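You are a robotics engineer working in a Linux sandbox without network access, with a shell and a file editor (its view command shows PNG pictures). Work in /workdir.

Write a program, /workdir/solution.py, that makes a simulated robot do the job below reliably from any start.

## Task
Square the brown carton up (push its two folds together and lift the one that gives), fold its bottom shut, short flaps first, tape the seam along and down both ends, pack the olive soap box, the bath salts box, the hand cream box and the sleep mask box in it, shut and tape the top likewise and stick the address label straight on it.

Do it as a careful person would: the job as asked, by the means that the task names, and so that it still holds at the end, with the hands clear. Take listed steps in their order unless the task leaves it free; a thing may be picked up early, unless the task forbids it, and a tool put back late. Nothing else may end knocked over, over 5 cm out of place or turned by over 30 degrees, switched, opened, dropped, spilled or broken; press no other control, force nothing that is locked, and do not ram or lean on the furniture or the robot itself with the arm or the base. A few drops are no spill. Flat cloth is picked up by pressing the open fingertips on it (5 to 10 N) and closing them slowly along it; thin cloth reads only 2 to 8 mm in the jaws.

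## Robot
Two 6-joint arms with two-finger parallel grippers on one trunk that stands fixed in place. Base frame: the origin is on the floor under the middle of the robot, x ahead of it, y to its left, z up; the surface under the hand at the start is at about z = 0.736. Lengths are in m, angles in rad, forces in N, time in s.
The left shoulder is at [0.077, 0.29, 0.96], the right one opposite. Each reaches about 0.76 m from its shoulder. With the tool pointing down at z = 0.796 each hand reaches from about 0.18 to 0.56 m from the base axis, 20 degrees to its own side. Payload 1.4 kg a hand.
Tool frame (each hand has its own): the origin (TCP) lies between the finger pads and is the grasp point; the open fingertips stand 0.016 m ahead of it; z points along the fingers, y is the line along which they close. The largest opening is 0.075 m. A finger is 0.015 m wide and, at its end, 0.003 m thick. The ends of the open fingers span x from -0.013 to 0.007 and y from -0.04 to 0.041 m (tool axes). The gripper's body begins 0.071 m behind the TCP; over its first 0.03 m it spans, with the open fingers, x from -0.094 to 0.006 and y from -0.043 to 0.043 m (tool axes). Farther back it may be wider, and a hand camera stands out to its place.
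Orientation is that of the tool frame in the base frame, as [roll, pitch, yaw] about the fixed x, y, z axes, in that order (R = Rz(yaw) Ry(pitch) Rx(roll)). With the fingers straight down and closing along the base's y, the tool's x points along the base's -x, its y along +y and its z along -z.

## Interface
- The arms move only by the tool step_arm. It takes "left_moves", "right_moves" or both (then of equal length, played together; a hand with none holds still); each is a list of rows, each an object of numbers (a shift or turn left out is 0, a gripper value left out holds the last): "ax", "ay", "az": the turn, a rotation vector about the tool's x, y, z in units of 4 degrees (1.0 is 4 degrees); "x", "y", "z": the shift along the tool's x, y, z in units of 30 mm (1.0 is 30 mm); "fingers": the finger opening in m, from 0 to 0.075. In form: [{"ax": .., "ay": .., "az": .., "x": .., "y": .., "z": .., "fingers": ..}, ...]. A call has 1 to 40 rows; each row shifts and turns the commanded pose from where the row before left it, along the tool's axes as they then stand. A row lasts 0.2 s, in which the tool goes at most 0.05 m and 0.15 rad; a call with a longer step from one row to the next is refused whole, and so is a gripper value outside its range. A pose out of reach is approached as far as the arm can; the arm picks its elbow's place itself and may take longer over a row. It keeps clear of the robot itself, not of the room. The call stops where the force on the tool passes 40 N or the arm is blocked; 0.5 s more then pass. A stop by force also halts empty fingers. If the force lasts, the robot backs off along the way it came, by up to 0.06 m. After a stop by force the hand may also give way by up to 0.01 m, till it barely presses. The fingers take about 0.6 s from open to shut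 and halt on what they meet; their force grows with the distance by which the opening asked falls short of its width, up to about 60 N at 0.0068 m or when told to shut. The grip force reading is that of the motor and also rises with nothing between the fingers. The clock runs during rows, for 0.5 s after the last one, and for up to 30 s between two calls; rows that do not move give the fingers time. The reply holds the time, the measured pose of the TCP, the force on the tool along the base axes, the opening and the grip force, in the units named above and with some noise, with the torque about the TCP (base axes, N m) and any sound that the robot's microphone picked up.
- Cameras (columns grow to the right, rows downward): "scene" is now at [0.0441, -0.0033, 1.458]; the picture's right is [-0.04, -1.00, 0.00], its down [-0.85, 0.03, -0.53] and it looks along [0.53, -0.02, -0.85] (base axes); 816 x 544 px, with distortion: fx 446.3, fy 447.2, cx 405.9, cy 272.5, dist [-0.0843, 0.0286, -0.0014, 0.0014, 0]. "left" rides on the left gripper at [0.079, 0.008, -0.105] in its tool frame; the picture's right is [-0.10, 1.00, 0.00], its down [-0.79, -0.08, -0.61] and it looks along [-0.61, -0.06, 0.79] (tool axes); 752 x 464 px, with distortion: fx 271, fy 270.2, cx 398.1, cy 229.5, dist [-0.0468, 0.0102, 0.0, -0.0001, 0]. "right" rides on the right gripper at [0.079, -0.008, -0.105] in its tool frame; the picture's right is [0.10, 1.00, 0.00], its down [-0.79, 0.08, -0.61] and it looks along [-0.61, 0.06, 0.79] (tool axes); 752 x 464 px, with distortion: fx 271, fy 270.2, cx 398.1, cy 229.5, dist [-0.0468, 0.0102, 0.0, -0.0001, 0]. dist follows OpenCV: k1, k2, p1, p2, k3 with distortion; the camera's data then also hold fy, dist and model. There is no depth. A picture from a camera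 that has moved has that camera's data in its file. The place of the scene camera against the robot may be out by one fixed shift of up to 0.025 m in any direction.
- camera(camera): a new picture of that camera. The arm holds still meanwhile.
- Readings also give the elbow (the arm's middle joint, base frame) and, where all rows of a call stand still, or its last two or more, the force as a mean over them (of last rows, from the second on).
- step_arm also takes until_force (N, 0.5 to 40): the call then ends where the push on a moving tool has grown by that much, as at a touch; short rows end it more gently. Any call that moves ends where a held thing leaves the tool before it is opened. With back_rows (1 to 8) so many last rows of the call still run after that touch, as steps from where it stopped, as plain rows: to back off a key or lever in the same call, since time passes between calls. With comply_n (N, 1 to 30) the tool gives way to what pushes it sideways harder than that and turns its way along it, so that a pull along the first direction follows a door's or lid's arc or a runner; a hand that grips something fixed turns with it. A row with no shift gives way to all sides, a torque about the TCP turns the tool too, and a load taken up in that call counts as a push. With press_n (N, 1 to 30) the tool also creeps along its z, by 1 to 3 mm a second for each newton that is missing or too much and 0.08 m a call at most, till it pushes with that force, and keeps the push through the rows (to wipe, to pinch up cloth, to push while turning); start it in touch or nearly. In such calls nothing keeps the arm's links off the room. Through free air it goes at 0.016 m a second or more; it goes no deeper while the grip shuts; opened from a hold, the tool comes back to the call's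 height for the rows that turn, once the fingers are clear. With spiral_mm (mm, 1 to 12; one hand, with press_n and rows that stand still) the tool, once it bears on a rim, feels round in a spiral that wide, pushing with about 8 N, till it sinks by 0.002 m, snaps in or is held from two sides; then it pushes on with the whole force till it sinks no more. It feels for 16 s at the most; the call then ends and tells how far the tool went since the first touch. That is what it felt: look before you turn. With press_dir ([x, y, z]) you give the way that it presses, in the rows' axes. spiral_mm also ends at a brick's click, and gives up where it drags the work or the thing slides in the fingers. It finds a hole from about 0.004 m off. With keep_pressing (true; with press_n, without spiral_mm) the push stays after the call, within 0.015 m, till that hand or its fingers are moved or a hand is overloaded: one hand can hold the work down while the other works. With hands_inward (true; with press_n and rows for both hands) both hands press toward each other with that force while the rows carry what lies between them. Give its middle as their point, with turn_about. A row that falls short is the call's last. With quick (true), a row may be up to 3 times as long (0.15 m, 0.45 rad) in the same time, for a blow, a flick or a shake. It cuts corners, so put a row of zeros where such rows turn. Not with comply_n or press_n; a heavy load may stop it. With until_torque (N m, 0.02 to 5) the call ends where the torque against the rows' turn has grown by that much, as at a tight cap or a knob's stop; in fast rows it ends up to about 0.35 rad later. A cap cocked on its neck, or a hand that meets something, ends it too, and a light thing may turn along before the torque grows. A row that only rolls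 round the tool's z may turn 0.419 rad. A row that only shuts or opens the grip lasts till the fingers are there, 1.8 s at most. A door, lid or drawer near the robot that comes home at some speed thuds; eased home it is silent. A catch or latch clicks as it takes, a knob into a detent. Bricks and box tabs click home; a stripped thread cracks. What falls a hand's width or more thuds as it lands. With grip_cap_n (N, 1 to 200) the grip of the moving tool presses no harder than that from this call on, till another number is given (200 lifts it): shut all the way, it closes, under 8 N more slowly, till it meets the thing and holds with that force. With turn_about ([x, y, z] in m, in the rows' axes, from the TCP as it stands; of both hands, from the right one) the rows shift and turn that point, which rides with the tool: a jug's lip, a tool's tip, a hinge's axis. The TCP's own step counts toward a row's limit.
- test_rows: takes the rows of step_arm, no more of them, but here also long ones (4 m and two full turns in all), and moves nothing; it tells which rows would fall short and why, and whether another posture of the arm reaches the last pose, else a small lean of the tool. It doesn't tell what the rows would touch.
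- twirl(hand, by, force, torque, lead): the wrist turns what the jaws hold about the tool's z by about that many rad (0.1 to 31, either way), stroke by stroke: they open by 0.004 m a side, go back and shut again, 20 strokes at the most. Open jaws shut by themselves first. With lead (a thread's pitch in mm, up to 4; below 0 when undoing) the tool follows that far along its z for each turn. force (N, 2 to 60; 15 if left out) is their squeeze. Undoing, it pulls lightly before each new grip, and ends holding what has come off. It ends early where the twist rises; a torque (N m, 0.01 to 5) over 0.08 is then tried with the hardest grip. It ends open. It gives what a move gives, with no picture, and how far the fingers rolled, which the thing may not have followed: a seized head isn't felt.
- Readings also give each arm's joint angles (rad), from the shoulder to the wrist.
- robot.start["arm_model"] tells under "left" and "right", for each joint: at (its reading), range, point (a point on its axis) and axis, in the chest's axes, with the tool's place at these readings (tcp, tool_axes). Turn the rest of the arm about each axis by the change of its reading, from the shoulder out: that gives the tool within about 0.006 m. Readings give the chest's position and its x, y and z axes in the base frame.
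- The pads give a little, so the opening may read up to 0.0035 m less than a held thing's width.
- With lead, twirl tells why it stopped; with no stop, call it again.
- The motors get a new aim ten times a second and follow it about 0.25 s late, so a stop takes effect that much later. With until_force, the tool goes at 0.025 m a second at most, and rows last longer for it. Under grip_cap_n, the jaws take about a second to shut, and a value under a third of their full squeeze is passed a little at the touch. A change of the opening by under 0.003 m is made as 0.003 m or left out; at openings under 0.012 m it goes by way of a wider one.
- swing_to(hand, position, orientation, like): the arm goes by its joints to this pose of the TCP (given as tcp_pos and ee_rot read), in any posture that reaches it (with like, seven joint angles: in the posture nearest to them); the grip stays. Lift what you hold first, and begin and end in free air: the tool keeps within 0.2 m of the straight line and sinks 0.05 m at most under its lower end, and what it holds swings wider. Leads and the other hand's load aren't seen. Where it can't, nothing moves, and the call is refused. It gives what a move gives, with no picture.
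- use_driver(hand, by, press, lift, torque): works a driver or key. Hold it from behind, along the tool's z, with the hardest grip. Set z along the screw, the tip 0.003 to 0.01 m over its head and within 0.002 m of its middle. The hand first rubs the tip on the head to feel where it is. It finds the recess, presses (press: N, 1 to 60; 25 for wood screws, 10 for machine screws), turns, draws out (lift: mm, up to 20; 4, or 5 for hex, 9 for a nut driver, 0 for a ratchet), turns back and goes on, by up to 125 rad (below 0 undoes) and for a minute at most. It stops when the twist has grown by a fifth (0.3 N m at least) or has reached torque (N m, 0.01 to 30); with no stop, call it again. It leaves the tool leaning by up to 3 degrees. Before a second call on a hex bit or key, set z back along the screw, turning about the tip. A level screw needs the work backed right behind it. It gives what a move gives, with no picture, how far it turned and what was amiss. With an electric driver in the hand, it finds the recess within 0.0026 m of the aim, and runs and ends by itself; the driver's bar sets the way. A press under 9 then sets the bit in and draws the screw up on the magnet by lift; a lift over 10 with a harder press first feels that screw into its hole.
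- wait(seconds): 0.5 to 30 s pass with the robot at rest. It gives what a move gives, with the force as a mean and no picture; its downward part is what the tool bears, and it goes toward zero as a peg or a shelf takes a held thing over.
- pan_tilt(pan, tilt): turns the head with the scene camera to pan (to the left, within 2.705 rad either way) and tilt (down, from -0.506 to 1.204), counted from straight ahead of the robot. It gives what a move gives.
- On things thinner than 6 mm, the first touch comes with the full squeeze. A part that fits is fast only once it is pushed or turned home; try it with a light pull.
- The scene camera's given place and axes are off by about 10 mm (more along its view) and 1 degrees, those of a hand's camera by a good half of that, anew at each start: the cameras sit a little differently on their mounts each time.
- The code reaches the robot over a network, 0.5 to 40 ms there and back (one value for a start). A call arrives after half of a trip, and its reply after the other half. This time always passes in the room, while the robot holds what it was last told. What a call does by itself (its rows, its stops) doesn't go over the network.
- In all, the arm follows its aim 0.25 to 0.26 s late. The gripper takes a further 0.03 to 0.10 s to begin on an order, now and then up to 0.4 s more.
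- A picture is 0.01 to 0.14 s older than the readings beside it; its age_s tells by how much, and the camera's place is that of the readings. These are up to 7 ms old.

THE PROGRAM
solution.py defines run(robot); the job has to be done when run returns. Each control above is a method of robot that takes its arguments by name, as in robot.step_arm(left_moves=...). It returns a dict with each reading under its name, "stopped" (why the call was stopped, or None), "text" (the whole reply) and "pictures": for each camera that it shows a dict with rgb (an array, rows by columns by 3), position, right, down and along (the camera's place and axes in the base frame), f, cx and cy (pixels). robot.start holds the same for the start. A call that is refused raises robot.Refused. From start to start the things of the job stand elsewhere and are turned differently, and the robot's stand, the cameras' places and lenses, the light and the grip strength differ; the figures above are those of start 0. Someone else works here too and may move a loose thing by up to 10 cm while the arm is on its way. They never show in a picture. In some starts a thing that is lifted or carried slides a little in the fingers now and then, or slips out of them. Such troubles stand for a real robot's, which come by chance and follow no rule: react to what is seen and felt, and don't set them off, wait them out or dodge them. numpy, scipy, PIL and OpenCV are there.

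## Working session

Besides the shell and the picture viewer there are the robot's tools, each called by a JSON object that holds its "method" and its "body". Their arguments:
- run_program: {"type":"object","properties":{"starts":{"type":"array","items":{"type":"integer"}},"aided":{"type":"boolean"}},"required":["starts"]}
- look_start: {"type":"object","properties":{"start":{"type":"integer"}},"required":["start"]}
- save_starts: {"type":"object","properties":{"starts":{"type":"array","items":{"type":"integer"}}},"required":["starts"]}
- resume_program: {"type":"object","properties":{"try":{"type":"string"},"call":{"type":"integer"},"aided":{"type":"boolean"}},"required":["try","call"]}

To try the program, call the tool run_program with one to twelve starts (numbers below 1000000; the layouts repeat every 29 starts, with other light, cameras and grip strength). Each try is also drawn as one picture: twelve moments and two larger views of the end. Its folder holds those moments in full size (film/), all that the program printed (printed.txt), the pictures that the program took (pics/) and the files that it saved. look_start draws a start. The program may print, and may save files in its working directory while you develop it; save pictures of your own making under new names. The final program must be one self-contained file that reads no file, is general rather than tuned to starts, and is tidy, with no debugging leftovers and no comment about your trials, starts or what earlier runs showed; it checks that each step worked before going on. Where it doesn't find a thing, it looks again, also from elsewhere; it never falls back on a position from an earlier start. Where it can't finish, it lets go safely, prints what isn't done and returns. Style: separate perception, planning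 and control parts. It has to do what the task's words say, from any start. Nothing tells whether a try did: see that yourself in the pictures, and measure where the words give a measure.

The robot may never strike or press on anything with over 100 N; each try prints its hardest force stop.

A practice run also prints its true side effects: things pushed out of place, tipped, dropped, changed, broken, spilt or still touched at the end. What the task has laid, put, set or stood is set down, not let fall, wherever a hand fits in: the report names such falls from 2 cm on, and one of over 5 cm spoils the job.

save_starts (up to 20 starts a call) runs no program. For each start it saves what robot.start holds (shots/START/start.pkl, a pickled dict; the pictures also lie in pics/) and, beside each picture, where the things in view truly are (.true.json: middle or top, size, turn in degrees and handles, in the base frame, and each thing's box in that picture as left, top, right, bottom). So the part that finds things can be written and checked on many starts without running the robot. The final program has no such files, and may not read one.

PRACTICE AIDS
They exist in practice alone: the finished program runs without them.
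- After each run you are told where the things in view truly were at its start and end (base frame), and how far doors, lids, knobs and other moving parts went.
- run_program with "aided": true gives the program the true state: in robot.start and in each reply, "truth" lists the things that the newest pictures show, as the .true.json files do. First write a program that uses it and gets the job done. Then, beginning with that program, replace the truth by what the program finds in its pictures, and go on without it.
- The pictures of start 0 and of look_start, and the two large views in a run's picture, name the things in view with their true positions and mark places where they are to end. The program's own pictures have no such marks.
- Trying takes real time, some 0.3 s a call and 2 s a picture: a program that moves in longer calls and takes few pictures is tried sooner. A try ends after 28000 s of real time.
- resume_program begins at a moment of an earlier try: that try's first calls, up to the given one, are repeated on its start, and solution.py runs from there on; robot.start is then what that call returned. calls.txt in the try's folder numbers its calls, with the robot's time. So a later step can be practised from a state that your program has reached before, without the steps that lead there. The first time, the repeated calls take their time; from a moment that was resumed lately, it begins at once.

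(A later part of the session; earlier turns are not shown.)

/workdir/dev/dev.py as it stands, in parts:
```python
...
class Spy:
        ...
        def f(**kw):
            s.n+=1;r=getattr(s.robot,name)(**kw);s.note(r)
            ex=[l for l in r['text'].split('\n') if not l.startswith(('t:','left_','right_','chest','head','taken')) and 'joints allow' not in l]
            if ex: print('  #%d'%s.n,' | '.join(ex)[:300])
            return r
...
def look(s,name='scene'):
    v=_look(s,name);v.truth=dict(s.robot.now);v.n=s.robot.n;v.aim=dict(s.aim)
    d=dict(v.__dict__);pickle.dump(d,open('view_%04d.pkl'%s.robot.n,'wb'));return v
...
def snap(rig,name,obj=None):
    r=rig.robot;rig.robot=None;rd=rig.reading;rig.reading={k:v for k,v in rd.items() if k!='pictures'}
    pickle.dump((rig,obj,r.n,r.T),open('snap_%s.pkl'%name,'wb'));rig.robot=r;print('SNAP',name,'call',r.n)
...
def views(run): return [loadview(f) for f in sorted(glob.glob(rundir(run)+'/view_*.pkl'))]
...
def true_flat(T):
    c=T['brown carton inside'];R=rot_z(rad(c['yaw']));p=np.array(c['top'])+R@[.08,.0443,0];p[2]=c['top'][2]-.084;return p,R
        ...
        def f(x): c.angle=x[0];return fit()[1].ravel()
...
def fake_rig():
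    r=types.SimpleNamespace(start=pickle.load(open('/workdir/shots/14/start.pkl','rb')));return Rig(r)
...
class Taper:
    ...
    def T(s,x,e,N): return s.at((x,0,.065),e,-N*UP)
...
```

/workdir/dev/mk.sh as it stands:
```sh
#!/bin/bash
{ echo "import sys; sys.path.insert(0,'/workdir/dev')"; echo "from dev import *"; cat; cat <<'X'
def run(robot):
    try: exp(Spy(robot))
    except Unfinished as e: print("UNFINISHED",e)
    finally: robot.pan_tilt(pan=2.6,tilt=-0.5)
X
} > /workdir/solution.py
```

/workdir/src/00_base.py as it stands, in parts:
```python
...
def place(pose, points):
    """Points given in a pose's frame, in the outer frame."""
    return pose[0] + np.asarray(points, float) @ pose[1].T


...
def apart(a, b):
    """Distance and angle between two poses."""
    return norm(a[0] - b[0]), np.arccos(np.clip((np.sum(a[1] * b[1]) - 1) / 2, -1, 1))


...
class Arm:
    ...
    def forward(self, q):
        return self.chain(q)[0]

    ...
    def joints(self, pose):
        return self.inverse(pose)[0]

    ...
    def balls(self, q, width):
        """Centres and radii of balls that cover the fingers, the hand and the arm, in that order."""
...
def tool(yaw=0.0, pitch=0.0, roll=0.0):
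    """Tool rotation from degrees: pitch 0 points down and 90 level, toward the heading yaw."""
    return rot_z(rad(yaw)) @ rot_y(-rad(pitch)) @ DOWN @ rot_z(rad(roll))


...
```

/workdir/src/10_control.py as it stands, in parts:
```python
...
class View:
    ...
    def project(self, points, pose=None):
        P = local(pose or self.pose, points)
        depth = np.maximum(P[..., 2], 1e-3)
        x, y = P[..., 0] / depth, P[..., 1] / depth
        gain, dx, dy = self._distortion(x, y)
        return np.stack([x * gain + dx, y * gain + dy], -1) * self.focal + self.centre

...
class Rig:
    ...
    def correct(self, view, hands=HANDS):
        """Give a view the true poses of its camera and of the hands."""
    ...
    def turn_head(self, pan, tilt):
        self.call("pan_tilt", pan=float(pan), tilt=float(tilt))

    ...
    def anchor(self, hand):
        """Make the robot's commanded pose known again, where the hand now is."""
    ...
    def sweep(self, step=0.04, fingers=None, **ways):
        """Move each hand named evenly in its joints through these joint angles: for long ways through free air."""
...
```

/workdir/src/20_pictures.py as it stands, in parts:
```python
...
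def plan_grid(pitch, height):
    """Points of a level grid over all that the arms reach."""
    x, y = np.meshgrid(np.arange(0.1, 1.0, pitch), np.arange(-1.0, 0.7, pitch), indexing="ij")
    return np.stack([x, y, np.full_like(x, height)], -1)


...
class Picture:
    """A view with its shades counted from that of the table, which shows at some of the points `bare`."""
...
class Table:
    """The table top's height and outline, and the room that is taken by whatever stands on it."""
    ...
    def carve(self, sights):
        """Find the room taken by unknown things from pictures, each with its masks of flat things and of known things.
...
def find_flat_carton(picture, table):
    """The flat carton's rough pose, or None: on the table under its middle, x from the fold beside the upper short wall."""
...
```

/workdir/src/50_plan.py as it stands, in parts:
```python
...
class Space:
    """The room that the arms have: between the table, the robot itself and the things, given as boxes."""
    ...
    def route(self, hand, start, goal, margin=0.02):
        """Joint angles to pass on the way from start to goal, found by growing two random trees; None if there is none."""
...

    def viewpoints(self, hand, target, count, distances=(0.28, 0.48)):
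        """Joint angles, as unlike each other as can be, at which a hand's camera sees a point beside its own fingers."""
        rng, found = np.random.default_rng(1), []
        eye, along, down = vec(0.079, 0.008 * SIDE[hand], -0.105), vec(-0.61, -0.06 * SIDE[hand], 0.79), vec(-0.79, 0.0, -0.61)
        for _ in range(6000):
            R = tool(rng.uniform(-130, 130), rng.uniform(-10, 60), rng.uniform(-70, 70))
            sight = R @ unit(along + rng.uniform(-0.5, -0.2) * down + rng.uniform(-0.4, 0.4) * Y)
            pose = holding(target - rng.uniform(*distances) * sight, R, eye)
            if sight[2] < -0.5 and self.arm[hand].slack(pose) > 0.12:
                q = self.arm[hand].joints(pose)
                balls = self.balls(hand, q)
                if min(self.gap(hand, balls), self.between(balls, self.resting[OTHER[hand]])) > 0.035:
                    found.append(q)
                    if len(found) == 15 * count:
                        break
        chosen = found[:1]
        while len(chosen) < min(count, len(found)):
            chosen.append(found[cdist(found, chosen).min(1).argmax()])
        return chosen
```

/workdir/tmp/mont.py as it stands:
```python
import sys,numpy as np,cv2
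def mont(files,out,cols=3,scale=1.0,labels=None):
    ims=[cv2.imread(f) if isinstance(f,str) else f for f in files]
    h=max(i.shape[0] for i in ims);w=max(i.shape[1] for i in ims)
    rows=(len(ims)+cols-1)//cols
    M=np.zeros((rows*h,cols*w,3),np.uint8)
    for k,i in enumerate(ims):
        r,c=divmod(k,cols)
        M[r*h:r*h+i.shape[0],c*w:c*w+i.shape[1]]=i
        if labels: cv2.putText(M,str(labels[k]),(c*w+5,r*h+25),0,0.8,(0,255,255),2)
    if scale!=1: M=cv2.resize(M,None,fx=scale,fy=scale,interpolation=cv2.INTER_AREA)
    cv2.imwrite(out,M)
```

View /workdir/tmp/m0.png

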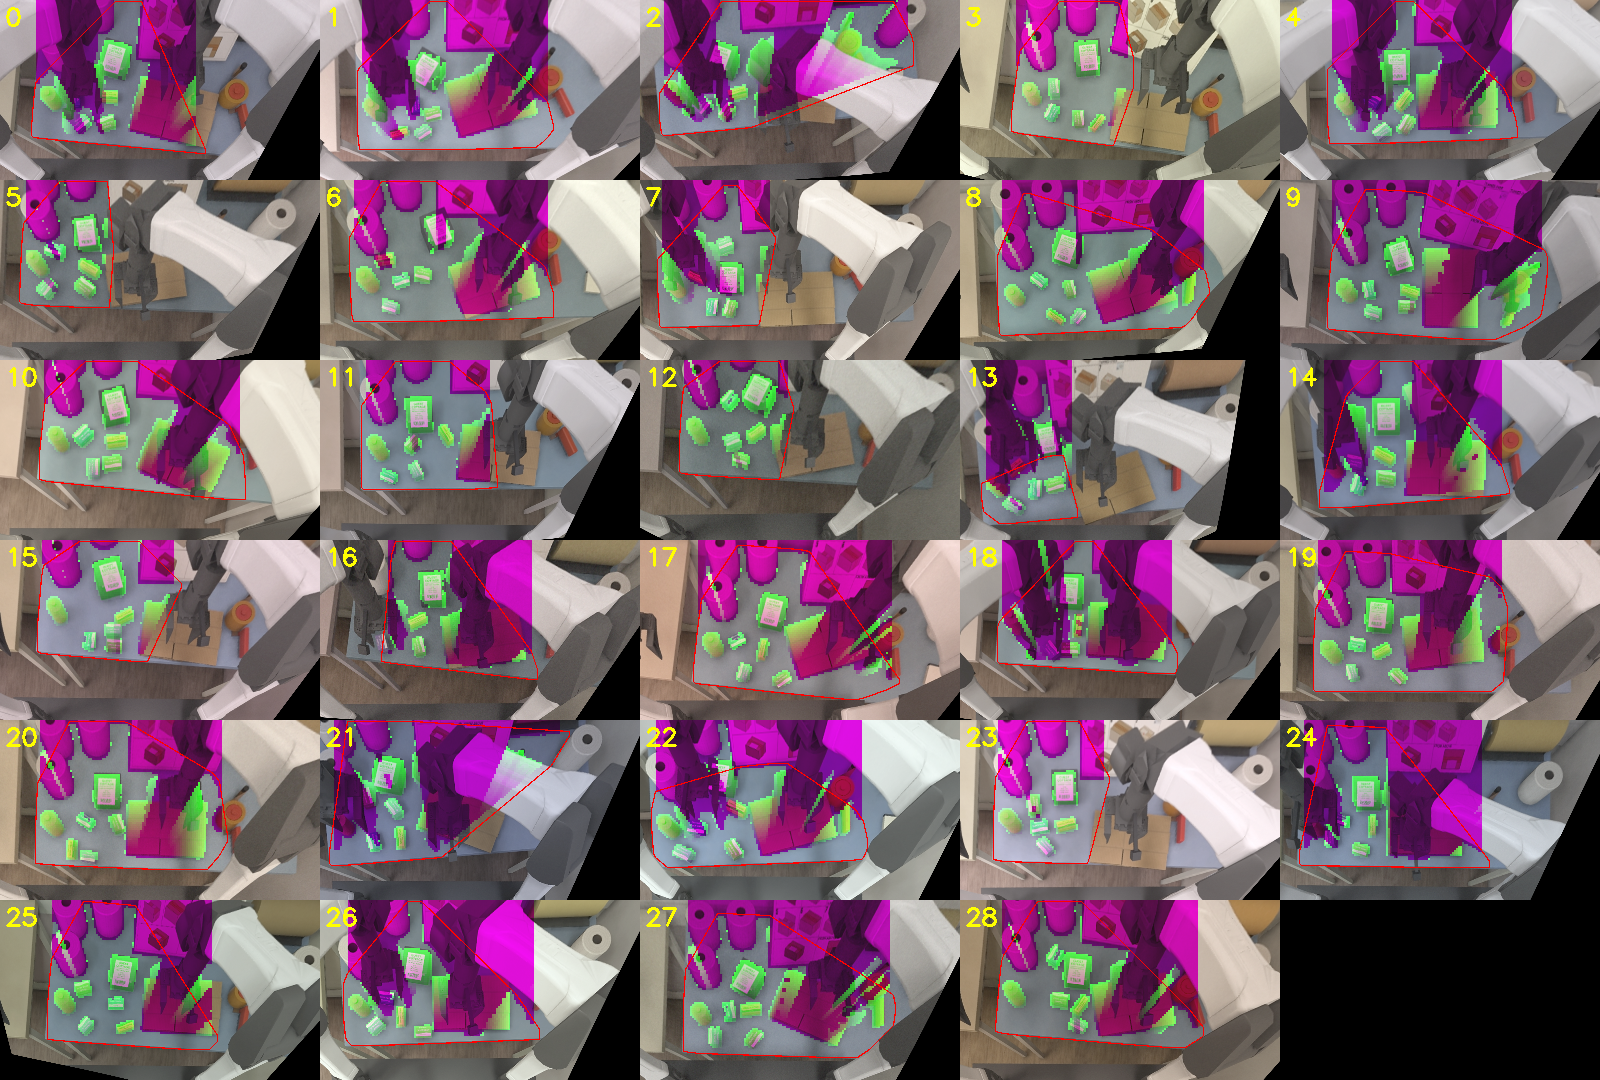

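```bash
cd /workdir && cat > dev/collect.py <<'E'
from dev import *
import time
REST={'left':(vec(.18,.52,1.0),tool(55,10)),'right':(vec(.17,-.55,1.0),tool(-60,10))}
def collect(robot):
    rig=Rig(robot);t0=time.process_time()
    for h in HANDS: rig.anchor(h)
    rig.sweep(**{h:[rig.arm[h].joints(REST[h])] for h in HANDS});rig.turn_head(-.2,1.0);v=rig.look();V=[v]
    p=Picture(v,plan_grid(.01,.736)[25:55,50:130].reshape(-1,3));T=Table(p,.736);f=find_flat_carton(p,T);F=true_flat(robot.T)
    if f is None or apart(f,F)[1]>.2: print('FLAT MISSED');f=F
    m=np.zeros(p.open.shape,np.float32);cv2.fillConvexPoly(m,cv2.convexHull(np.int32(v.project(place(f,[(a*.205,b*.145,.01) for a in(-1,1) for b in(-1,1)])))),1);T.carve([(p,m,0*m)])
    tg={'left':np.mean([t['centre'] for n,t in robot.T.items() if n.endswith('box')],0),'right':vec(*robot.T['red tape gun']['centre'])}
    for h in HANDS:
        S=Space(rig,T,[]);q=rig.joints(h)
        for Q in (S.viewpoints(h,f[0],8),S.viewpoints(h,tg[h],3,(.3,.4)),[rig.arm[h].joints(REST[h])]):
            print(len(Q),end=' ');last=len(Q)==1
            while Q:
                g=Q.pop(int(np.argmin([np.abs(a-q).sum() for a in Q])));w=S.route(h,q,g,.03)
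                if w is None: print('noroute');continue
                rig.sweep(**{h:w});q=g
                if not last: V.append(rig.look(h))
    V.append(rig.look());snap(rig,'seen',f);print('cpu',round(time.process_time()-t0))
E
dev/mk.sh <<'E'
from collect import collect as exp
E
cat > tmp/t.py <<'E'
import sys,time; sys.path.insert(0,'/workdir/dev')
from dev import *
rig=fake_rig();v=views('010')[0];v.balls={};rig.correct(v)
p=Picture(v,plan_grid(.01,.736)[25:55,50:130].reshape(-1,3));T=Table(p,.736);f=find_flat_carton(p,T);print(f,true_flat(v.truth))
m=np.zeros(p.open.shape,np.float32);cv2.fillConvexPoly(m,cv2.convexHull(np.int32(v.project(place(f,[(a*.205,b*.145,.01) for a in(-1,1) for b in(-1,1)])))),1);T.carve([(p,m,0*m)])
S=Space(rig,T,[]);S.resting=v.balls
for h in HANDS:
    t=time.time();Q=S.viewpoints(h,f[0],8);print(time.time()-t,[np.round(NOMINAL[h].forward(q)[0],2).tolist() for q in Q],S.gap(h,v.balls[h]))
E
python3 tmp/t.py
```

```text
Traceback (most recent call last):
  File "/workdir/tmp/t.py", line 3, in <module>
    rig=fake_rig();v=views('010')[0];v.balls={};rig.correct(v)
                                                ~~~~~~~~~~~^^^
  File "/workdir/src/10_control.py", line 115, in correct
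    q = self.arm[hand].from_reading(view.q[hand]) + view.give[hand]
                                                    ^^^^^^^^^
AttributeError: 'View' object has no attribute 'give'
```

```bash
cd /workdir && sed -i "s/v.balls={};rig/v.balls={};v.give={h:0 for h in HANDS};rig/" tmp/t.py && python3 tmp/t.py
```

```text
(array([ 0.45 , -0.235,  0.736]), array([[-0.,  1.,  0.],
       [-1., -0.,  0.],
       [ 0.,  0.,  1.]])) (array([ 0.4125, -0.2145,  0.74  ]), array([[-0.0349,  0.9994,  0.    ],
       [-0.9994, -0.0349,  0.    ],
       [ 0.    ,  0.    ,  1.    ]]))
0.12303495407104492 [[0.44, -0.06, 0.9], [0.26, -0.08, 0.95], [0.31, 0.04, 0.93], [0.28, -0.13, 0.91], [0.38, -0.14, 0.92], [0.37, -0.05, 0.93], [0.46, -0.09, 0.85], [0.35, -0.06, 1.01]] 0.061226771868419606
0.04304695129394531 [[0.35, -0.25, 1.03], [0.43, -0.33, 0.89], [0.35, -0.21, 0.89], [0.51, -0.25, 0.9], [0.34, -0.21, 0.9], [0.53, -0.22, 0.91], [0.23, -0.35, 0.98], [0.38, -0.31, 0.88]] 0.07425161462293492
```

```bash
cd /workdir && sed -i 's/self.resting\[OTHER\[hand\]\])) > 0.035:/self.resting[OTHER[hand]])) > margin:/; s/def viewpoints(self, hand, target, count, distances=(0.28, 0.48)):/def viewpoints(self, hand, target, count, distances=(0.28, 0.48), margin=0.06):/' src/50_plan.py && sed -i 's/S.route(h,q,g,.03)/S.route(h,q,g,.05)/' dev/collect.py
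```

```text
(no output)
```

{"method": "run_program", "body": {"starts": [0,1,2,3,4,5,6,7,8,9,10,11], "aided": true}}

```text
start 0: the program ran to its end; ended at 78 s after 53 calls; force stops 0; side effects: none; picture: runs/059_start0/film.png
truly, at the start (base frame, m): brown carton middle [0.432, -0.17, 0.738], turned -104.0 degrees; olive soap box middle [0.35, 0.076, 0.752], turned 108.0 degrees; brown carton inside top [0.389, -0.159, 0.82], turned -104.0 degrees; bath salts box middle [0.347, 0.195, 0.757], turned -50.0 degrees; hand cream box middle [0.48, 0.068, 0.752], turned -93.0 degrees; sleep mask box middle [0.474, 0.229, 0.75], turned -176.0 degrees; address label middle [0.607, 0.041, 0.811], turned -107.0 degrees; brown carton left bottom flap middle [0.355, -0.119, 0.745], turned to 0.0 degrees (shut 90.0, open 0.0); brown carton front bottom flap middle [0.343, -0.148, 0.738], turned to 0.0 degrees (shut 90.0, open 0.0); brown carton left wall middle [0.439, -0.14, 0.745], turned to 2.0 degrees (shut 90.0, open 0.0); brown carton back bottom flap middle [0.305, -0.303, 0.747], turned to 0.0 degrees (shut 90.0, open 0.0); brown carton back wall middle [0.394, -0.325, 0.747], turned to 178.0 degrees (shut 90.0, open 0.0); brown carton left top flap middle [0.524, -0.161, 0.745], turned to 0.0 degrees (shut 90.0, open 0.0); brown carton front top flap middle [0.521, -0.192, 0.738], turned to 0.0 degrees (shut 90.0, open 0.0); brown carton back top flap middle [0.482, -0.347, 0.747], turned to 0.0 degrees (shut 90.0, open 0.0); twine spool middle [0.457, 0.327, 0.778], turned -95.0 degrees
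truly, at the end (base frame, m): olive soap box middle [0.35, 0.076, 0.752], turned 108.0 degrees; bath salts box middle [0.347, 0.195, 0.757], turned -50.0 degrees; hand cream box middle [0.48, 0.068, 0.752], turned -93.0 degrees; sleep mask box middle [0.474, 0.229, 0.75], turned -176.0 degrees; address label middle [0.607, 0.041, 0.811], turned -107.0 degrees; brown carton right bottom flap middle [0.302, -0.333, 0.741], turned to -0.0 degrees (shut 90.0, open 0.0); note pad middle [0.351, -0.738, 0.742], turned -103.0 degrees; brown carton back bottom flap middle [0.305, -0.303, 0.747], turned to 0.0 degrees (shut 90.0, open 0.0); red tape gun middle [0.449, -0.53, 0.765], turned 14.0 degrees; brown carton right wall middle [0.386, -0.354, 0.741], turned to 2.0 degrees (shut 90.0, open 0.0); twine spool middle [0.457, 0.327, 0.778], turned -95.0 degrees; brown carton back wall middle [0.394, -0.325, 0.747], turned to 178.0 degrees (shut 90.0, open 0.0); brown carton right top flap middle [0.471, -0.375, 0.741], turned to -0.0 degrees (shut 90.0, open 0.0)
truly, parts that move: brown carton left bottom flap turns from 90 (shut) to 0 (open) degrees: 0 at the start, 0 to 0 on the way, 0 at the end; brown carton front bottom flap turns from 90 (shut) to 0 (open) degrees: 0 at the start, 0 to 0 on the way, 0 at the end; brown carton left wall turns from 90 (shut) to 0 (open) degrees: 2 at the start, 2 to 2 on the way, 2 at the end; brown carton back bottom flap turns from 90 (shut) to 0 (open) degrees: 0 at the start, 0 to 0 on the way, 0 at the end; brown carton back wall turns from 90 (shut) to 0 (open) degrees: 178 at the start, 178 to 178 on the way, 178 at the end; brown carton left top flap turns from 90 (shut) to 0 (open) degrees: 0 at the start, 0 to 0 on the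 way, 0 at the end; brown carton front top flap turns from 90 (shut) to 0 (open) degrees: 0 at the start, 0 to 0 on the way, 0 at the end; brown carton back top flap turns from 90 (shut) to 0 (open) degrees: 0 at the start, 0 to 0 on the way, 0 at the end
8 3 1 8 3 1 SNAP seen call 52
cpu 2

start 1: the program ran to its end; ended at 78 s after 53 calls; force stops 0; side effects: none; picture: runs/059_start1/film.png
truly, at the start (base frame, m): brown carton middle [0.458, -0.155, 0.733], turned -73.0 degrees; olive soap box middle [0.402, 0.045, 0.746], turned -75.0 degrees; brown carton inside top [0.415, -0.168, 0.815], turned -73.0 degrees; bath salts box middle [0.312, 0.086, 0.75], turned -59.0 degrees; hand cream box middle [0.317, 0.202, 0.746], turned 105.0 degrees; sleep mask box middle [0.444, 0.127, 0.744], turned -176.0 degrees; address label middle [0.562, 0.077, 0.807], turned -121.0 degrees; brown carton left bottom flap middle [0.365, -0.152, 0.74], turned to 0.0 degrees (shut 90.0, open 0.0); brown carton front bottom flap middle [0.37, -0.182, 0.733], turned to 0.0 degrees (shut 90.0, open 0.0); brown carton left wall middle [0.449, -0.127, 0.74], turned to 2.0 degrees (shut 90.0, open 0.0); brown carton back bottom flap middle [0.417, -0.335, 0.743], turned to 0.0 degrees (shut 90.0, open 0.0); twine spool middle [0.411, 0.301, 0.776], turned -89.0 degrees; brown carton back wall middle [0.504, -0.308, 0.743], turned to 178.0 degrees (shut 90.0, open 0.0); brown carton left top flap middle [0.533, -0.101, 0.74], turned to 0.0 degrees (shut 90.0, open 0.0); brown carton front top flap middle [0.545, -0.129, 0.733], turned to 0.0 degrees (shut 90.0, open 0.0); brown carton back top flap middle [0.591, -0.282, 0.743], turned to 0.0 degrees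 (shut 90.0, open 0.0)
truly, at the end (base frame, m): brown carton middle [0.458, -0.155, 0.733], turned -73.0 degrees; olive soap box middle [0.402, 0.045, 0.746], turned -75.0 degrees; bath salts box middle [0.312, 0.086, 0.75], turned -59.0 degrees; hand cream box middle [0.317, 0.202, 0.746], turned 105.0 degrees; sleep mask box middle [0.444, 0.127, 0.744], turned -176.0 degrees; address label middle [0.562, 0.077, 0.807], turned -121.0 degrees; twine spool middle [0.411, 0.301, 0.776], turned -89.0 degrees; brown carton right bottom flap middle [0.429, -0.363, 0.736], turned to -0.0 degrees (shut 90.0, open 0.0); brown carton back bottom flap middle [0.417, -0.335, 0.743], turned to 0.0 degrees (shut 90.0, open 0.0); note pad middle [0.414, -0.769, 0.738], turned -97.0 degrees; red tape gun middle [0.517, -0.508, 0.761], turned 27.0 degrees
truly, parts that move: brown carton left bottom flap turns from 90 (shut) to 0 (open) degrees: 0 at the start, 0 to 0 on the way, 0 at the end; brown carton front bottom flap turns from 90 (shut) to 0 (open) degrees: 0 at the start, 0 to 0 on the way, 0 at the end; brown carton left wall turns from 90 (shut) to 0 (open) degrees: 2 at the start, 2 to 2 on the way, 2 at the end; brown carton back bottom flap turns from 90 (shut) to 0 (open) degrees: 0 at the start, 0 to 0 on the way, 0 at the end; brown carton back wall turns from 90 (shut) to 0 (open) degrees: 178 at the start, 178 to 178 on the way, 178 at the end; brown carton left top flap turns from 90 (shut) to 0 (open) degrees: 0 at the start, 0 to 0 on the way, 0 at the end; brown carton front top flap turns from 90 (shut) to 0 (open) degrees: 0 at the start, 0 to 0 on the way, 0 at the end; brown carton back top flap turns from 90 (shut) to 0 (open) degrees: 0 at the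 start, 0 to 0 on the way, 0 at the end
8 3 1 8 3 1 SNAP seen call 52
cpu 2

start 2: the program crashed; ended at 10 s after 6 calls; force stops 0; side effects: none; picture: runs/059_start2/film.png
truly, at the start (base frame, m): brown carton middle [0.534, -0.117, 0.742], turned -97.0 degrees; olive soap box middle [0.438, 0.153, 0.756], turned 140.0 degrees; brown carton inside top [0.489, -0.112, 0.824], turned -97.0 degrees; bath salts box middle [0.462, 0.265, 0.761], turned -42.0 degrees; hand cream box middle [0.529, 0.102, 0.756], turned -77.0 degrees; sleep mask box middle [0.625, 0.31, 0.754], turned -54.0 degrees; address label middle [0.644, 0.173, 0.816], turned -111.0 degrees; brown carton left bottom flap middle [0.451, -0.077, 0.749], turned to 0.0 degrees (shut 90.0, open 0.0); brown carton front bottom flap middle [0.443, -0.106, 0.742], turned to 0.0 degrees (shut 90.0, open 0.0); twine spool middle [0.523, 0.396, 0.783], turned -86.0 degrees; brown carton back bottom flap middle [0.423, -0.265, 0.752], turned to 0.0 degrees (shut 90.0, open 0.0); brown carton left wall middle [0.537, -0.087, 0.749], turned to 2.0 degrees (shut 90.0, open 0.0); brown carton right bottom flap middle [0.423, -0.295, 0.745], turned to -0.0 degrees (shut 90.0, open 0.0); label feeder middle [0.668, 0.164, 0.778], turned -111.0 degrees; brown carton back wall middle [0.514, -0.276, 0.752], turned to 178.0 degrees (shut 90.0, open 0.0); brown carton left top flap middle [0.624, -0.098, 0.749], turned to 0.0 degrees (shut 90.0, open 0.0)
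truly, at the end (base frame, m): brown carton middle [0.534, -0.117, 0.742], turned -97.0 degrees; olive soap box middle [0.438, 0.153, 0.756], turned 140.0 degrees; brown carton inside top [0.489, -0.112, 0.824], turned -97.0 degrees; bath salts box middle [0.462, 0.265, 0.761], turned -42.0 degrees; hand cream box middle [0.529, 0.102, 0.756], turned -77.0 degrees; sleep mask box middle [0.625, 0.31, 0.754], turned -54.0 degrees; address label middle [0.644, 0.173, 0.816], turned -111.0 degrees; twine spool middle [0.523, 0.396, 0.783], turned -86.0 degrees
truly, parts that move: brown carton left bottom flap turns from 90 (shut) to 0 (open) degrees: 0 at the start, 0 to 0 on the way, 0 at the end; brown carton front bottom flap turns from 90 (shut) to 0 (open) degrees: 0 at the start, 0 to 0 on the way, 0 at the end; brown carton back bottom flap turns from 90 (shut) to 0 (open) degrees: 0 at the start, 0 to 0 on the way, 0 at the end; brown carton left wall turns from 90 (shut) to 0 (open) degrees: 2 at the start, 2 to 2 on the way, 2 at the end; brown carton right bottom flap turns from 90 (shut) to 0 (open) degrees: -0 at the start, -0 to -0 on the way, -0 at the end; brown carton back wall turns from 90 (shut) to 0 (open) degrees: 178 at the start, 178 to 178 on the way, 178 at the end; brown carton left top flap turns from 90 (shut) to 0 (open) degrees: 0 at the start, 0 to 0 on the way, 0 at the end
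Traceback (most recent call last):
  File "solution.py", line 5, in run
    try: exp(Spy(robot))
         ~~~^^^^^^^^^^^^
  File "/workdir/dev/collect.py", line 11, in collect
    tg={'left':np.mean([t['centre'] for n,t in robot.T.items() if n.endswith('box')],0),'right':vec(*robot.T['red tape gun']['centre'])}
                                                                                                     ~~~~~~~^^^^^^^^^^^^^^^^
KeyError: 'red tape gun'

start 3: the program ran to its end; ended at 78 s after 53 calls; force stops 0; side effects: none; picture: runs/059_start3/film.png
truly, at the start (base frame, m): olive soap box middle [0.38, 0.002, 0.749], turned 7.0 degrees; brown carton inside top [0.358, -0.271, 0.819], turned -98.0 degrees; bath salts box middle [0.526, 0.123, 0.754], turned 6.0 degrees; hand cream box middle [0.365, -0.089, 0.749], turned 144.0 degrees; sleep mask box middle [0.411, 0.133, 0.748], turned 153.0 degrees; address label middle [0.631, -0.038, 0.81], turned -83.0 degrees; brown carton left bottom flap middle [0.32, -0.235, 0.744], turned to 0.0 degrees (shut 90.0, open 0.0); brown carton front bottom flap middle [0.312, -0.264, 0.737], turned to 0.0 degrees (shut 90.0, open 0.0); brown carton left wall middle [0.407, -0.247, 0.744], turned to 2.0 degrees (shut 90.0, open 0.0); twine spool middle [0.481, 0.225, 0.777], turned -96.0 degrees; brown carton left top flap middle [0.493, -0.259, 0.744], turned to 0.0 degrees (shut 90.0, open 0.0); brown carton back bottom flap middle [0.29, -0.423, 0.747], turned to 0.0 degrees (shut 90.0, open 0.0); brown carton front top flap middle [0.493, -0.289, 0.737], turned to 0.0 degrees (shut 90.0, open 0.0); brown carton back wall middle [0.381, -0.435, 0.747], turned to 178.0 degrees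 (shut 90.0, open 0.0); brown carton back top flap middle [0.471, -0.448, 0.747], turned to 0.0 degrees (shut 90.0, open 0.0); toilet roll middle [0.699, 0.19, 0.784], turned 84.0 degrees
truly, at the end (base frame, m): brown carton middle [0.402, -0.277, 0.737], turned -98.0 degrees; olive soap box middle [0.38, 0.002, 0.749], turned 7.0 degrees; brown carton inside top [0.358, -0.271, 0.819], turned -98.0 degrees; bath salts box middle [0.526, 0.123, 0.754], turned 6.0 degrees; hand cream box middle [0.365, -0.089, 0.749], turned 144.0 degrees; sleep mask box middle [0.411, 0.133, 0.748], turned 153.0 degrees; address label middle [0.631, -0.038, 0.81], turned -83.0 degrees; brown carton back bottom flap middle [0.29, -0.423, 0.747], turned to 0.0 degrees (shut 90.0, open 0.0); brown carton back wall middle [0.381, -0.435, 0.747], turned to 178.0 degrees (shut 90.0, open 0.0); red tape gun middle [0.433, -0.627, 0.764], turned 5.0 degrees; brown carton back top flap middle [0.471, -0.448, 0.747], turned to 0.0 degrees (shut 90.0, open 0.0); brown carton front bottom flap middle [0.312, -0.264, 0.737], turned to 0.0 degrees (shut 90.0, open 0.0); note pad middle [0.353, -0.838, 0.741], turned -104.0 degrees; brown carton left bottom flap middle [0.32, -0.235, 0.744], turned to 0.0 degrees (shut 90.0, open 0.0)
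truly, parts that move: brown carton left bottom flap turns from 90 (shut) to 0 (open) degrees: 0 at the start, 0 to 0 on the way, 0 at the end; brown carton front bottom flap turns from 90 (shut) to 0 (open) degrees: 0 at the start, 0 to 0 on the way, 0 at the end; brown carton left wall turns from 90 (shut) to 0 (open) degrees: 2 at the start, 2 to 2 on the way, 2 at the end; brown carton left top flap turns from 90 (shut) to 0 (open) degrees: 0 at the start, 0 to 0 on the way, 0 at the end; brown carton back bottom flap turns from 90 (shut) to 0 (open) degrees: 0 at the start, 0 to 0 on the way, 0 at the end; brown carton front top flap turns from 90 (shut) to 0 (open) degrees: 0 at the start, 0 to 0 on the way, 0 at the end; brown carton back wall turns from 90 (shut) to 0 (open) degrees: 178 at the start, 178 to 178 on the way, 178 at the end; brown carton back top flap turns from 90 (shut) to 0 (open) degrees: 0 at the start, 0 to 0 on the way, 0 at the end
8 3 1 8 3 1 SNAP seen call 52
cpu 2

start 4: the program ran to its end; ended at 84 s after 53 calls; force stops 0; side effects: none; picture: runs/059_start4/film.png
truly, at the start (base frame, m): brown carton middle [0.474, -0.181, 0.741], turned -88.0 degrees; olive soap box middle [0.349, -0.011, 0.755], turned 148.0 degrees; brown carton inside top [0.429, -0.182, 0.822], turned -88.0 degrees; bath salts box middle [0.313, 0.107, 0.76], turned 126.0 degrees; hand cream box middle [0.467, 0.001, 0.755], turned -37.0 degrees; sleep mask box middle [0.471, 0.157, 0.753], turned 58.0 degrees; address label middle [0.582, 0.032, 0.814], turned -88.0 degrees; brown carton left bottom flap middle [0.385, -0.154, 0.747], turned to 0.0 degrees (shut 90.0, open 0.0); brown carton front bottom flap middle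 [0.382, -0.184, 0.741], turned to 0.0 degrees (shut 90.0, open 0.0); twine spool middle [0.439, 0.278, 0.78], turned -88.0 degrees; brown carton left wall middle [0.473, -0.151, 0.747], turned to 2.0 degrees (shut 90.0, open 0.0); brown carton back bottom flap middle [0.387, -0.344, 0.75], turned to 0.0 degrees (shut 90.0, open 0.0); brown carton back wall middle [0.479, -0.341, 0.75], turned to 178.0 degrees (shut 90.0, open 0.0); label feeder middle [0.608, 0.033, 0.776], turned -88.0 degrees; brown carton left top flap middle [0.56, -0.148, 0.747], turned to 0.0 degrees (shut 90.0, open 0.0); brown carton front top flap middle [0.565, -0.178, 0.741], turned to 0.0 degrees (shut 90.0, open 0.0)
truly, at the end (base frame, m): brown carton middle [0.474, -0.181, 0.741], turned -88.0 degrees; olive soap box middle [0.349, -0.011, 0.755], turned 148.0 degrees; brown carton inside top [0.429, -0.182, 0.822], turned -88.0 degrees; bath salts box middle [0.313, 0.107, 0.76], turned 126.0 degrees; hand cream box middle [0.467, 0.001, 0.755], turned -37.0 degrees; sleep mask box middle [0.471, 0.157, 0.753], turned 58.0 degrees; address label middle [0.582, 0.032, 0.814], turned -88.0 degrees; brown carton right bottom flap middle [0.392, -0.374, 0.744], turned to -0.0 degrees (shut 90.0, open 0.0); brown carton back bottom flap middle [0.387, -0.344, 0.75], turned to 0.0 degrees (shut 90.0, open 0.0); twine spool middle [0.439, 0.278, 0.78], turned -88.0 degrees; red tape gun middle [0.509, -0.563, 0.768], turned 7.0 degrees
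truly, parts that move: brown carton left bottom flap turns from 90 (shut) to 0 (open) degrees: 0 at the start, 0 to 0 on the way, 0 at the end; brown carton front bottom flap turns from 90 (shut) to 0 (open) degrees: 0 at the start, 0 to 0 on the way, 0 at the end; brown carton left wall turns from 90 (shut) to 0 (open) degrees: 2 at the start, 2 to 2 on the way, 2 at the end; brown carton back bottom flap turns from 90 (shut) to 0 (open) degrees: 0 at the start, 0 to 0 on the way, 0 at the end; brown carton back wall turns from 90 (shut) to 0 (open) degrees: 178 at the start, 178 to 178 on the way, 178 at the end; brown carton left top flap turns from 90 (shut) to 0 (open) degrees: 0 at the start, 0 to 0 on the way, 0 at the end; brown carton front top flap turns from 90 (shut) to 0 (open) degrees: 0 at the start, 0 to 0 on the way, 0 at the end; brown carton back top flap turns from 90 (shut) to 0 (open) degrees: 0 at the start, 0 to 0 on the way, 0 at the end
8 3 1 8 3 1 SNAP seen call 52
cpu 2

start 5: the program crashed; ended at 10 s after 6 calls; force stops 0; side effects: none; picture: runs/059_start5/film.png
truly, at the start (base frame, m): brown carton middle [0.502, -0.065, 0.738], turned -82.0 degrees; olive soap box middle [0.446, 0.149, 0.752], turned 52.0 degrees; brown carton inside top [0.458, -0.072, 0.819], turned -82.0 degrees; bath salts box middle [0.442, 0.331, 0.757], turned -39.0 degrees; hand cream box middle [0.545, 0.127, 0.752], turned 59.0 degrees; sleep mask box middle [0.636, 0.297, 0.75], turned -110.0 degrees; address label middle [0.663, 0.133, 0.811], turned -83.0 degrees; brown carton left bottom flap middle [0.411, -0.048, 0.744], turned to 0.0 degrees (shut 90.0, open 0.0); brown carton front bottom flap middle [0.412, -0.078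, 0.738], turned to 0.0 degrees (shut 90.0, open 0.0); brown carton left wall middle [0.498, -0.036, 0.744], turned to 2.0 degrees (shut 90.0, open 0.0); brown carton back bottom flap middle [0.434, -0.237, 0.747], turned to 0.0 degrees (shut 90.0, open 0.0); twine spool middle [0.547, 0.369, 0.783], turned -92.0 degrees; brown carton back wall middle [0.524, -0.224, 0.747], turned to 178.0 degrees (shut 90.0, open 0.0); brown carton left top flap middle [0.585, -0.024, 0.744], turned to 0.0 degrees (shut 90.0, open 0.0); brown carton front top flap middle [0.593, -0.053, 0.738], turned to 0.0 degrees (shut 90.0, open 0.0); brown carton back top flap middle [0.615, -0.211, 0.747], turned to 0.0 degrees (shut 90.0, open 0.0)
truly, at the end (base frame, m): brown carton middle [0.502, -0.065, 0.738], turned -82.0 degrees; olive soap box middle [0.446, 0.149, 0.752], turned 52.0 degrees; brown carton inside top [0.458, -0.072, 0.819], turned -82.0 degrees; bath salts box middle [0.442, 0.331, 0.757], turned -39.0 degrees; hand cream box middle [0.545, 0.127, 0.752], turned 59.0 degrees; note pad middle [0.492, -0.699, 0.742], turned -100.0 degrees; twine spool middle [0.547, 0.369, 0.783], turned -92.0 degrees
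truly, parts that move: brown carton left bottom flap turns from 90 (shut) to 0 (open) degrees: 0 at the start, 0 to 0 on the way, 0 at the end; brown carton front bottom flap turns from 90 (shut) to 0 (open) degrees: 0 at the start, 0 to 0 on the way, 0 at the end; brown carton left wall turns from 90 (shut) to 0 (open) degrees: 2 at the start, 2 to 2 on the way, 2 at the end; brown carton back bottom flap turns from 90 (shut) to 0 (open) degrees: 0 at the start, 0 to 0 on the way, 0 at the end; brown carton back wall turns from 90 (shut) to 0 (open) degrees: 178 at the start, 178 to 178 on the way, 178 at the end; brown carton left top flap turns from 90 (shut) to 0 (open) degrees: 0 at the start, 0 to 0 on the way, 0 at the end; brown carton front top flap turns from 90 (shut) to 0 (open) degrees: 0 at the start, 0 to 0 on the way, 0 at the end; brown carton back top flap turns from 90 (shut) to 0 (open) degrees: 0 at the start, 0 to 0 on the way, 0 at the end
Traceback (most recent call last):
  File "solution.py", line 5, in run
    try: exp(Spy(robot))
         ~~~^^^^^^^^^^^^
  File "/workdir/dev/collect.py", line 11, in collect
    tg={'left':np.mean([t['centre'] for n,t in robot.T.items() if n.endswith('box')],0),'right':vec(*robot.T['red tape gun']['centre'])}
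                                                                                                     ~~~~~~~^^^^^^^^^^^^^^^^
KeyError: 'red tape gun'

start 6: the program crashed; ended at 9 s after 6 calls; force stops 0; side effects: none; picture: runs/059_start6/film.png
truly, at the start (base frame, m): brown carton middle [0.444, -0.179, 0.744], turned -72.0 degrees; olive soap box middle [0.492, 0.086, 0.756], turned -105.0 degrees; brown carton inside top [0.401, -0.193, 0.826], turned -72.0 degrees; bath salts box middle [0.337, 0.239, 0.761], turned -109.0 degrees; hand cream box middle [0.563, 0.266, 0.756], turned -83.0 degrees; sleep mask box middle [0.467, 0.19, 0.754], turned -73.0 degrees; address label middle [0.65, 0.01, 0.817], turned -68.0 degrees; brown carton left bottom flap middle [0.351, -0.177, 0.751], turned to 0.0 degrees (shut 90.0, open 0.0); brown carton front bottom flap middle [0.357, -0.207, 0.744], turned to 0.0 degrees (shut 90.0, open 0.0); twine spool middle [0.447, 0.334, 0.789], turned -89.0 degrees; brown carton left wall middle [0.434, -0.15, 0.751], turned to 2.0 degrees (shut 90.0, open 0.0); brown carton left top flap middle [0.517, -0.123, 0.751], turned to 0.0 degrees (shut 90.0, open 0.0); brown carton back bottom flap middle [0.406, -0.359, 0.753], turned to 0.0 degrees (shut 90.0, open 0.0); brown carton front top flap middle [0.53, -0.151, 0.744], turned to 0.0 degrees (shut 90.0, open 0.0); brown carton back wall middle [0.493, -0.331, 0.753], turned to 178.0 degrees (shut 90.0, open 0.0); brown carton back top flap middle [0.58, -0.303, 0.753], turned to 0.0 degrees (shut 90.0, open 0.0)
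truly, at the end (base frame, m): brown carton middle [0.444, -0.179, 0.744], turned -72.0 degrees; olive soap box middle [0.492, 0.086, 0.756], turned -105.0 degrees; bath salts box middle [0.337, 0.239, 0.761], turned -109.0 degrees; hand cream box middle [0.563, 0.266, 0.756], turned -83.0 degrees; sleep mask box middle [0.467, 0.19, 0.754], turned -73.0 degrees; address label middle [0.65, 0.01, 0.817], turned -68.0 degrees; brown carton right bottom flap middle [0.419, -0.387, 0.747], turned to -0.0 degrees (shut 90.0, open 0.0); brown carton back bottom flap middle [0.406, -0.359, 0.753], turned to 0.0 degrees (shut 90.0, open 0.0); twine spool middle [0.447, 0.334, 0.789], turned -89.0 degrees; note pad middle [0.464, -0.736, 0.748], turned -97.0 degrees
truly, parts that move: brown carton left bottom flap turns from 90 (shut) to 0 (open) degrees: 0 at the start, 0 to 0 on the way, 0 at the end; brown carton front bottom flap turns from 90 (shut) to 0 (open) degrees: 0 at the start, 0 to 0 on the way, 0 at the end; brown carton left wall turns from 90 (shut) to 0 (open) degrees: 2 at the start, 2 to 2 on the way, 2 at the end; brown carton left top flap turns from 90 (shut) to 0 (open) degrees: 0 at the start, 0 to 0 on the way, 0 at the end; brown carton back bottom flap turns from 90 (shut) to 0 (open) degrees: 0 at the start, 0 to 0 on the way, 0 at the end; brown carton front top flap turns from 90 (shut) to 0 (open) degrees: 0 at the start, 0 to 0 on the way, 0 at the end; brown carton back wall turns from 90 (shut) to 0 (open) degrees: 178 at the start, 178 to 178 on the way, 178 at the end; brown carton back top flap turns from 90 (shut) to 0 (open) degrees: 0 at the start, 0 to 0 on the way, 0 at the end
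Traceback (most recent call last):
  File "solution.py", line 5, in run
    try: exp(Spy(robot))
         ~~~^^^^^^^^^^^^
  File "/workdir/dev/collect.py", line 11, in collect
    tg={'left':np.mean([t['centre'] for n,t in robot.T.items() if n.endswith('box')],0),'right':vec(*robot.T['red tape gun']['centre'])}
                                                                                                     ~~~~~~~^^^^^^^^^^^^^^^^
KeyError: 'red tape gun'

start 7: the program crashed; ended at 9 s after 6 calls; force stops 0; side effects: none; picture: runs/059_start7/film.png
truly, at the start (base frame, m): brown carton middle [0.39, -0.135, 0.744], turned -87.0 degrees; olive soap box middle [0.34, 0.112, 0.756], turned 162.0 degrees; brown carton inside top [0.345, -0.138, 0.826], turned -87.0 degrees; bath salts box middle [0.647, 0.137, 0.761], turned -68.0 degrees; hand cream box middle [0.493, 0.272, 0.756], turned 65.0 degrees; sleep mask box middle [0.347, 0.201, 0.754], turned -9.0 degrees; address label middle [0.444, 0.111, 0.817], turned -92.0 degrees; brown carton left bottom flap middle [0.301, -0.11, 0.751], turned to 0.0 degrees (shut 90.0, open 0.0); brown carton left wall middle [0.388, -0.105, 0.751], turned to 2.0 degrees (shut 90.0, open 0.0); brown carton front bottom flap middle [0.299, -0.14, 0.744], turned to 0.0 degrees (shut 90.0, open 0.0); label feeder middle [0.47, 0.11, 0.78], turned -92.0 degrees; twine spool middle [0.428, 0.365, 0.784], turned -88.0 degrees; brown carton left top flap middle [0.476, -0.101, 0.751], turned to 0.0 degrees (shut 90.0, open 0.0); brown carton front top flap middle [0.481, -0.131, 0.744], turned to 0.0 degrees (shut 90.0, open 0.0); brown carton back bottom flap middle [0.306, -0.3, 0.754], turned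 to 0.0 degrees (shut 90.0, open 0.0); brown carton back wall middle [0.398, -0.295, 0.754], turned to 178.0 degrees (shut 90.0, open 0.0)
truly, at the end (base frame, m): brown carton middle [0.39, -0.135, 0.744], turned -87.0 degrees; olive soap box middle [0.34, 0.112, 0.756], turned 162.0 degrees; brown carton inside top [0.345, -0.138, 0.826], turned -87.0 degrees; bath salts box middle [0.647, 0.137, 0.761], turned -68.0 degrees; hand cream box middle [0.493, 0.272, 0.756], turned 65.0 degrees; sleep mask box middle [0.347, 0.201, 0.754], turned -9.0 degrees; address label middle [0.444, 0.111, 0.817], turned -92.0 degrees; twine spool middle [0.428, 0.365, 0.784], turned -88.0 degrees; brown carton right bottom flap middle [0.312, -0.329, 0.747], turned to -0.0 degrees (shut 90.0, open 0.0); brown carton back bottom flap middle [0.306, -0.3, 0.754], turned to 0.0 degrees (shut 90.0, open 0.0); note pad middle [0.453, -0.704, 0.748], turned -96.0 degrees; brown carton right wall middle [0.399, -0.325, 0.747], turned to 2.0 degrees (shut 90.0, open 0.0); brown carton back wall middle [0.398, -0.295, 0.754], turned to 178.0 degrees (shut 90.0, open 0.0)
truly, parts that move: brown carton left bottom flap turns from 90 (shut) to 0 (open) degrees: 0 at the start, 0 to 0 on the way, 0 at the end; brown carton left wall turns from 90 (shut) to 0 (open) degrees: 2 at the start, 2 to 2 on the way, 2 at the end; brown carton front bottom flap turns from 90 (shut) to 0 (open) degrees: 0 at the start, 0 to 0 on the way, 0 at the end; brown carton left top flap turns from 90 (shut) to 0 (open) degrees: 0 at the start, 0 to 0 on the way, 0 at the end; brown carton front top flap turns from 90 (shut) to 0 (open) degrees: 0 at the start, 0 to 0 on the way, 0 at the end; brown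 carton back bottom flap turns from 90 (shut) to 0 (open) degrees: 0 at the start, 0 to 0 on the way, 0 at the end; brown carton back wall turns from 90 (shut) to 0 (open) degrees: 178 at the start, 178 to 178 on the way, 178 at the end; brown carton right bottom flap turns from 90 (shut) to 0 (open) degrees: -0 at the start, -0 to -0 on the way, -0 at the end
Traceback (most recent call last):
  File "solution.py", line 5, in run
    try: exp(Spy(robot))
         ~~~^^^^^^^^^^^^
  File "/workdir/dev/collect.py", line 11, in collect
    tg={'left':np.mean([t['centre'] for n,t in robot.T.items() if n.endswith('box')],0),'right':vec(*robot.T['red tape gun']['centre'])}
                                                                                                     ~~~~~~~^^^^^^^^^^^^^^^^
KeyError: 'red tape gun'

start 8: the program ran to its end; ended at 86 s after 53 calls; force stops 0; side effects: none; picture: runs/059_start8/film.png
truly, at the start (base frame, m): brown carton middle [0.426, -0.206, 0.742], turned -73.0 degrees; olive soap box middle [0.433, 0.027, 0.755], turned 14.0 degrees; brown carton inside top [0.383, -0.219, 0.824], turned -73.0 degrees; bath salts box middle [0.295, -0.012, 0.76], turned -39.0 degrees; hand cream box middle [0.298, 0.099, 0.755], turned 53.0 degrees; sleep mask box middle [0.481, 0.177, 0.753], turned -131.0 degrees; address label middle [0.584, 0.041, 0.816], turned -110.0 degrees; brown carton left bottom flap middle [0.334, -0.202, 0.749], turned to 0.0 degrees (shut 90.0, open 0.0); brown carton front bottom flap middle [0.339, -0.232, 0.742], turned to 0.0 degrees (shut 90.0, open 0.0); brown carton left wall middle [0.417, -0.177, 0.749], turned to 2.0 degrees (shut 90.0, open 0.0); brown carton back bottom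 flap middle [0.385, -0.385, 0.752], turned to 0.0 degrees (shut 90.0, open 0.0); twine spool middle [0.392, 0.285, 0.781], turned -88.0 degrees; brown carton back wall middle [0.472, -0.359, 0.752], turned to 178.0 degrees (shut 90.0, open 0.0); brown carton left top flap middle [0.501, -0.152, 0.749], turned to 0.0 degrees (shut 90.0, open 0.0); brown carton front top flap middle [0.513, -0.179, 0.742], turned to 0.0 degrees (shut 90.0, open 0.0); brown carton back top flap middle [0.56, -0.332, 0.752], turned to 0.0 degrees (shut 90.0, open 0.0)
truly, at the end (base frame, m): brown carton middle [0.426, -0.206, 0.742], turned -73.0 degrees; olive soap box middle [0.433, 0.027, 0.755], turned 14.0 degrees; brown carton inside top [0.383, -0.219, 0.824], turned -73.0 degrees; bath salts box middle [0.295, -0.012, 0.76], turned -39.0 degrees; hand cream box middle [0.298, 0.099, 0.755], turned 53.0 degrees; sleep mask box middle [0.481, 0.177, 0.753], turned -131.0 degrees; address label middle [0.584, 0.041, 0.816], turned -110.0 degrees; brown carton back bottom flap middle [0.385, -0.385, 0.752], turned to 0.0 degrees (shut 90.0, open 0.0); brown carton right bottom flap middle [0.397, -0.413, 0.745], turned to -0.0 degrees (shut 90.0, open 0.0); brown carton back wall middle [0.472, -0.359, 0.752], turned to 178.0 degrees (shut 90.0, open 0.0); red tape gun middle [0.509, -0.548, 0.769], turned -8.0 degrees; brown carton front bottom flap middle [0.339, -0.232, 0.742], turned to 0.0 degrees (shut 90.0, open 0.0); note pad middle [0.412, -0.785, 0.746], turned -96.0 degrees; brown carton left bottom flap middle [0.334, -0.202, 0.749], turned to 0.0 degrees (shut 90.0, open 0.0)
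truly, parts that move: brown carton left bottom flap turns from 90 (shut) to 0 (open) degrees: 0 at the start, 0 to 0 on the way, 0 at the end; brown carton front bottom flap turns from 90 (shut) to 0 (open) degrees: 0 at the start, 0 to 0 on the way, 0 at the end; brown carton left wall turns from 90 (shut) to 0 (open) degrees: 2 at the start, 2 to 2 on the way, 2 at the end; brown carton back bottom flap turns from 90 (shut) to 0 (open) degrees: 0 at the start, 0 to 0 on the way, 0 at the end; brown carton back wall turns from 90 (shut) to 0 (open) degrees: 178 at the start, 178 to 178 on the way, 178 at the end; brown carton left top flap turns from 90 (shut) to 0 (open) degrees: 0 at the start, 0 to 0 on the way, 0 at the end; brown carton front top flap turns from 90 (shut) to 0 (open) degrees: 0 at the start, 0 to 0 on the way, 0 at the end; brown carton back top flap turns from 90 (shut) to 0 (open) degrees: 0 at the start, 0 to 0 on the way, 0 at the end
8 3 1 8 3 1 SNAP seen call 52
cpu 2

start 9: the program ran to its end; ended at 77 s after 47 calls; force stops 0; side effects: none; picture: runs/059_start9/film.png
truly, at the start (base frame, m): brown carton middle [0.384, -0.274, 0.75], turned 0.0 degrees; olive soap box middle [0.365, -0.052, 0.763], turned 88.0 degrees; brown carton inside top [0.384, -0.319, 0.832], turned 0.0 degrees; bath salts box middle [0.329, 0.107, 0.768], turned -108.0 degrees; hand cream box middle [0.44, -0.069, 0.763], turned 71.0 degrees; sleep mask box middle [0.442, 0.129, 0.761], turned -167.0 degrees; address label middle [0.563, -0.021, 0.824], turned -71.0 degrees; brown carton left wall middle [0.354, -0.274, 0.757], turned to 2.0 degrees (shut 90.0, open 0.0); brown carton left bottom flap middle [0.354, -0.362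, 0.757], turned to 0.0 degrees (shut 90.0, open 0.0); brown carton front bottom flap middle [0.384, -0.365, 0.75], turned to 0.0 degrees (shut 90.0, open 0.0); brown carton left top flap middle [0.354, -0.187, 0.757], turned to 0.0 degrees (shut 90.0, open 0.0); brown carton front top flap middle [0.384, -0.183, 0.75], turned to 0.0 degrees (shut 90.0, open 0.0); twine spool middle [0.421, 0.229, 0.791], turned -93.0 degrees; brown carton back wall middle [0.544, -0.274, 0.76], turned to 178.0 degrees (shut 90.0, open 0.0); brown carton back bottom flap middle [0.544, -0.365, 0.76], turned to 0.0 degrees (shut 90.0, open 0.0); brown carton back top flap middle [0.544, -0.183, 0.76], turned to 0.0 degrees (shut 90.0, open 0.0)
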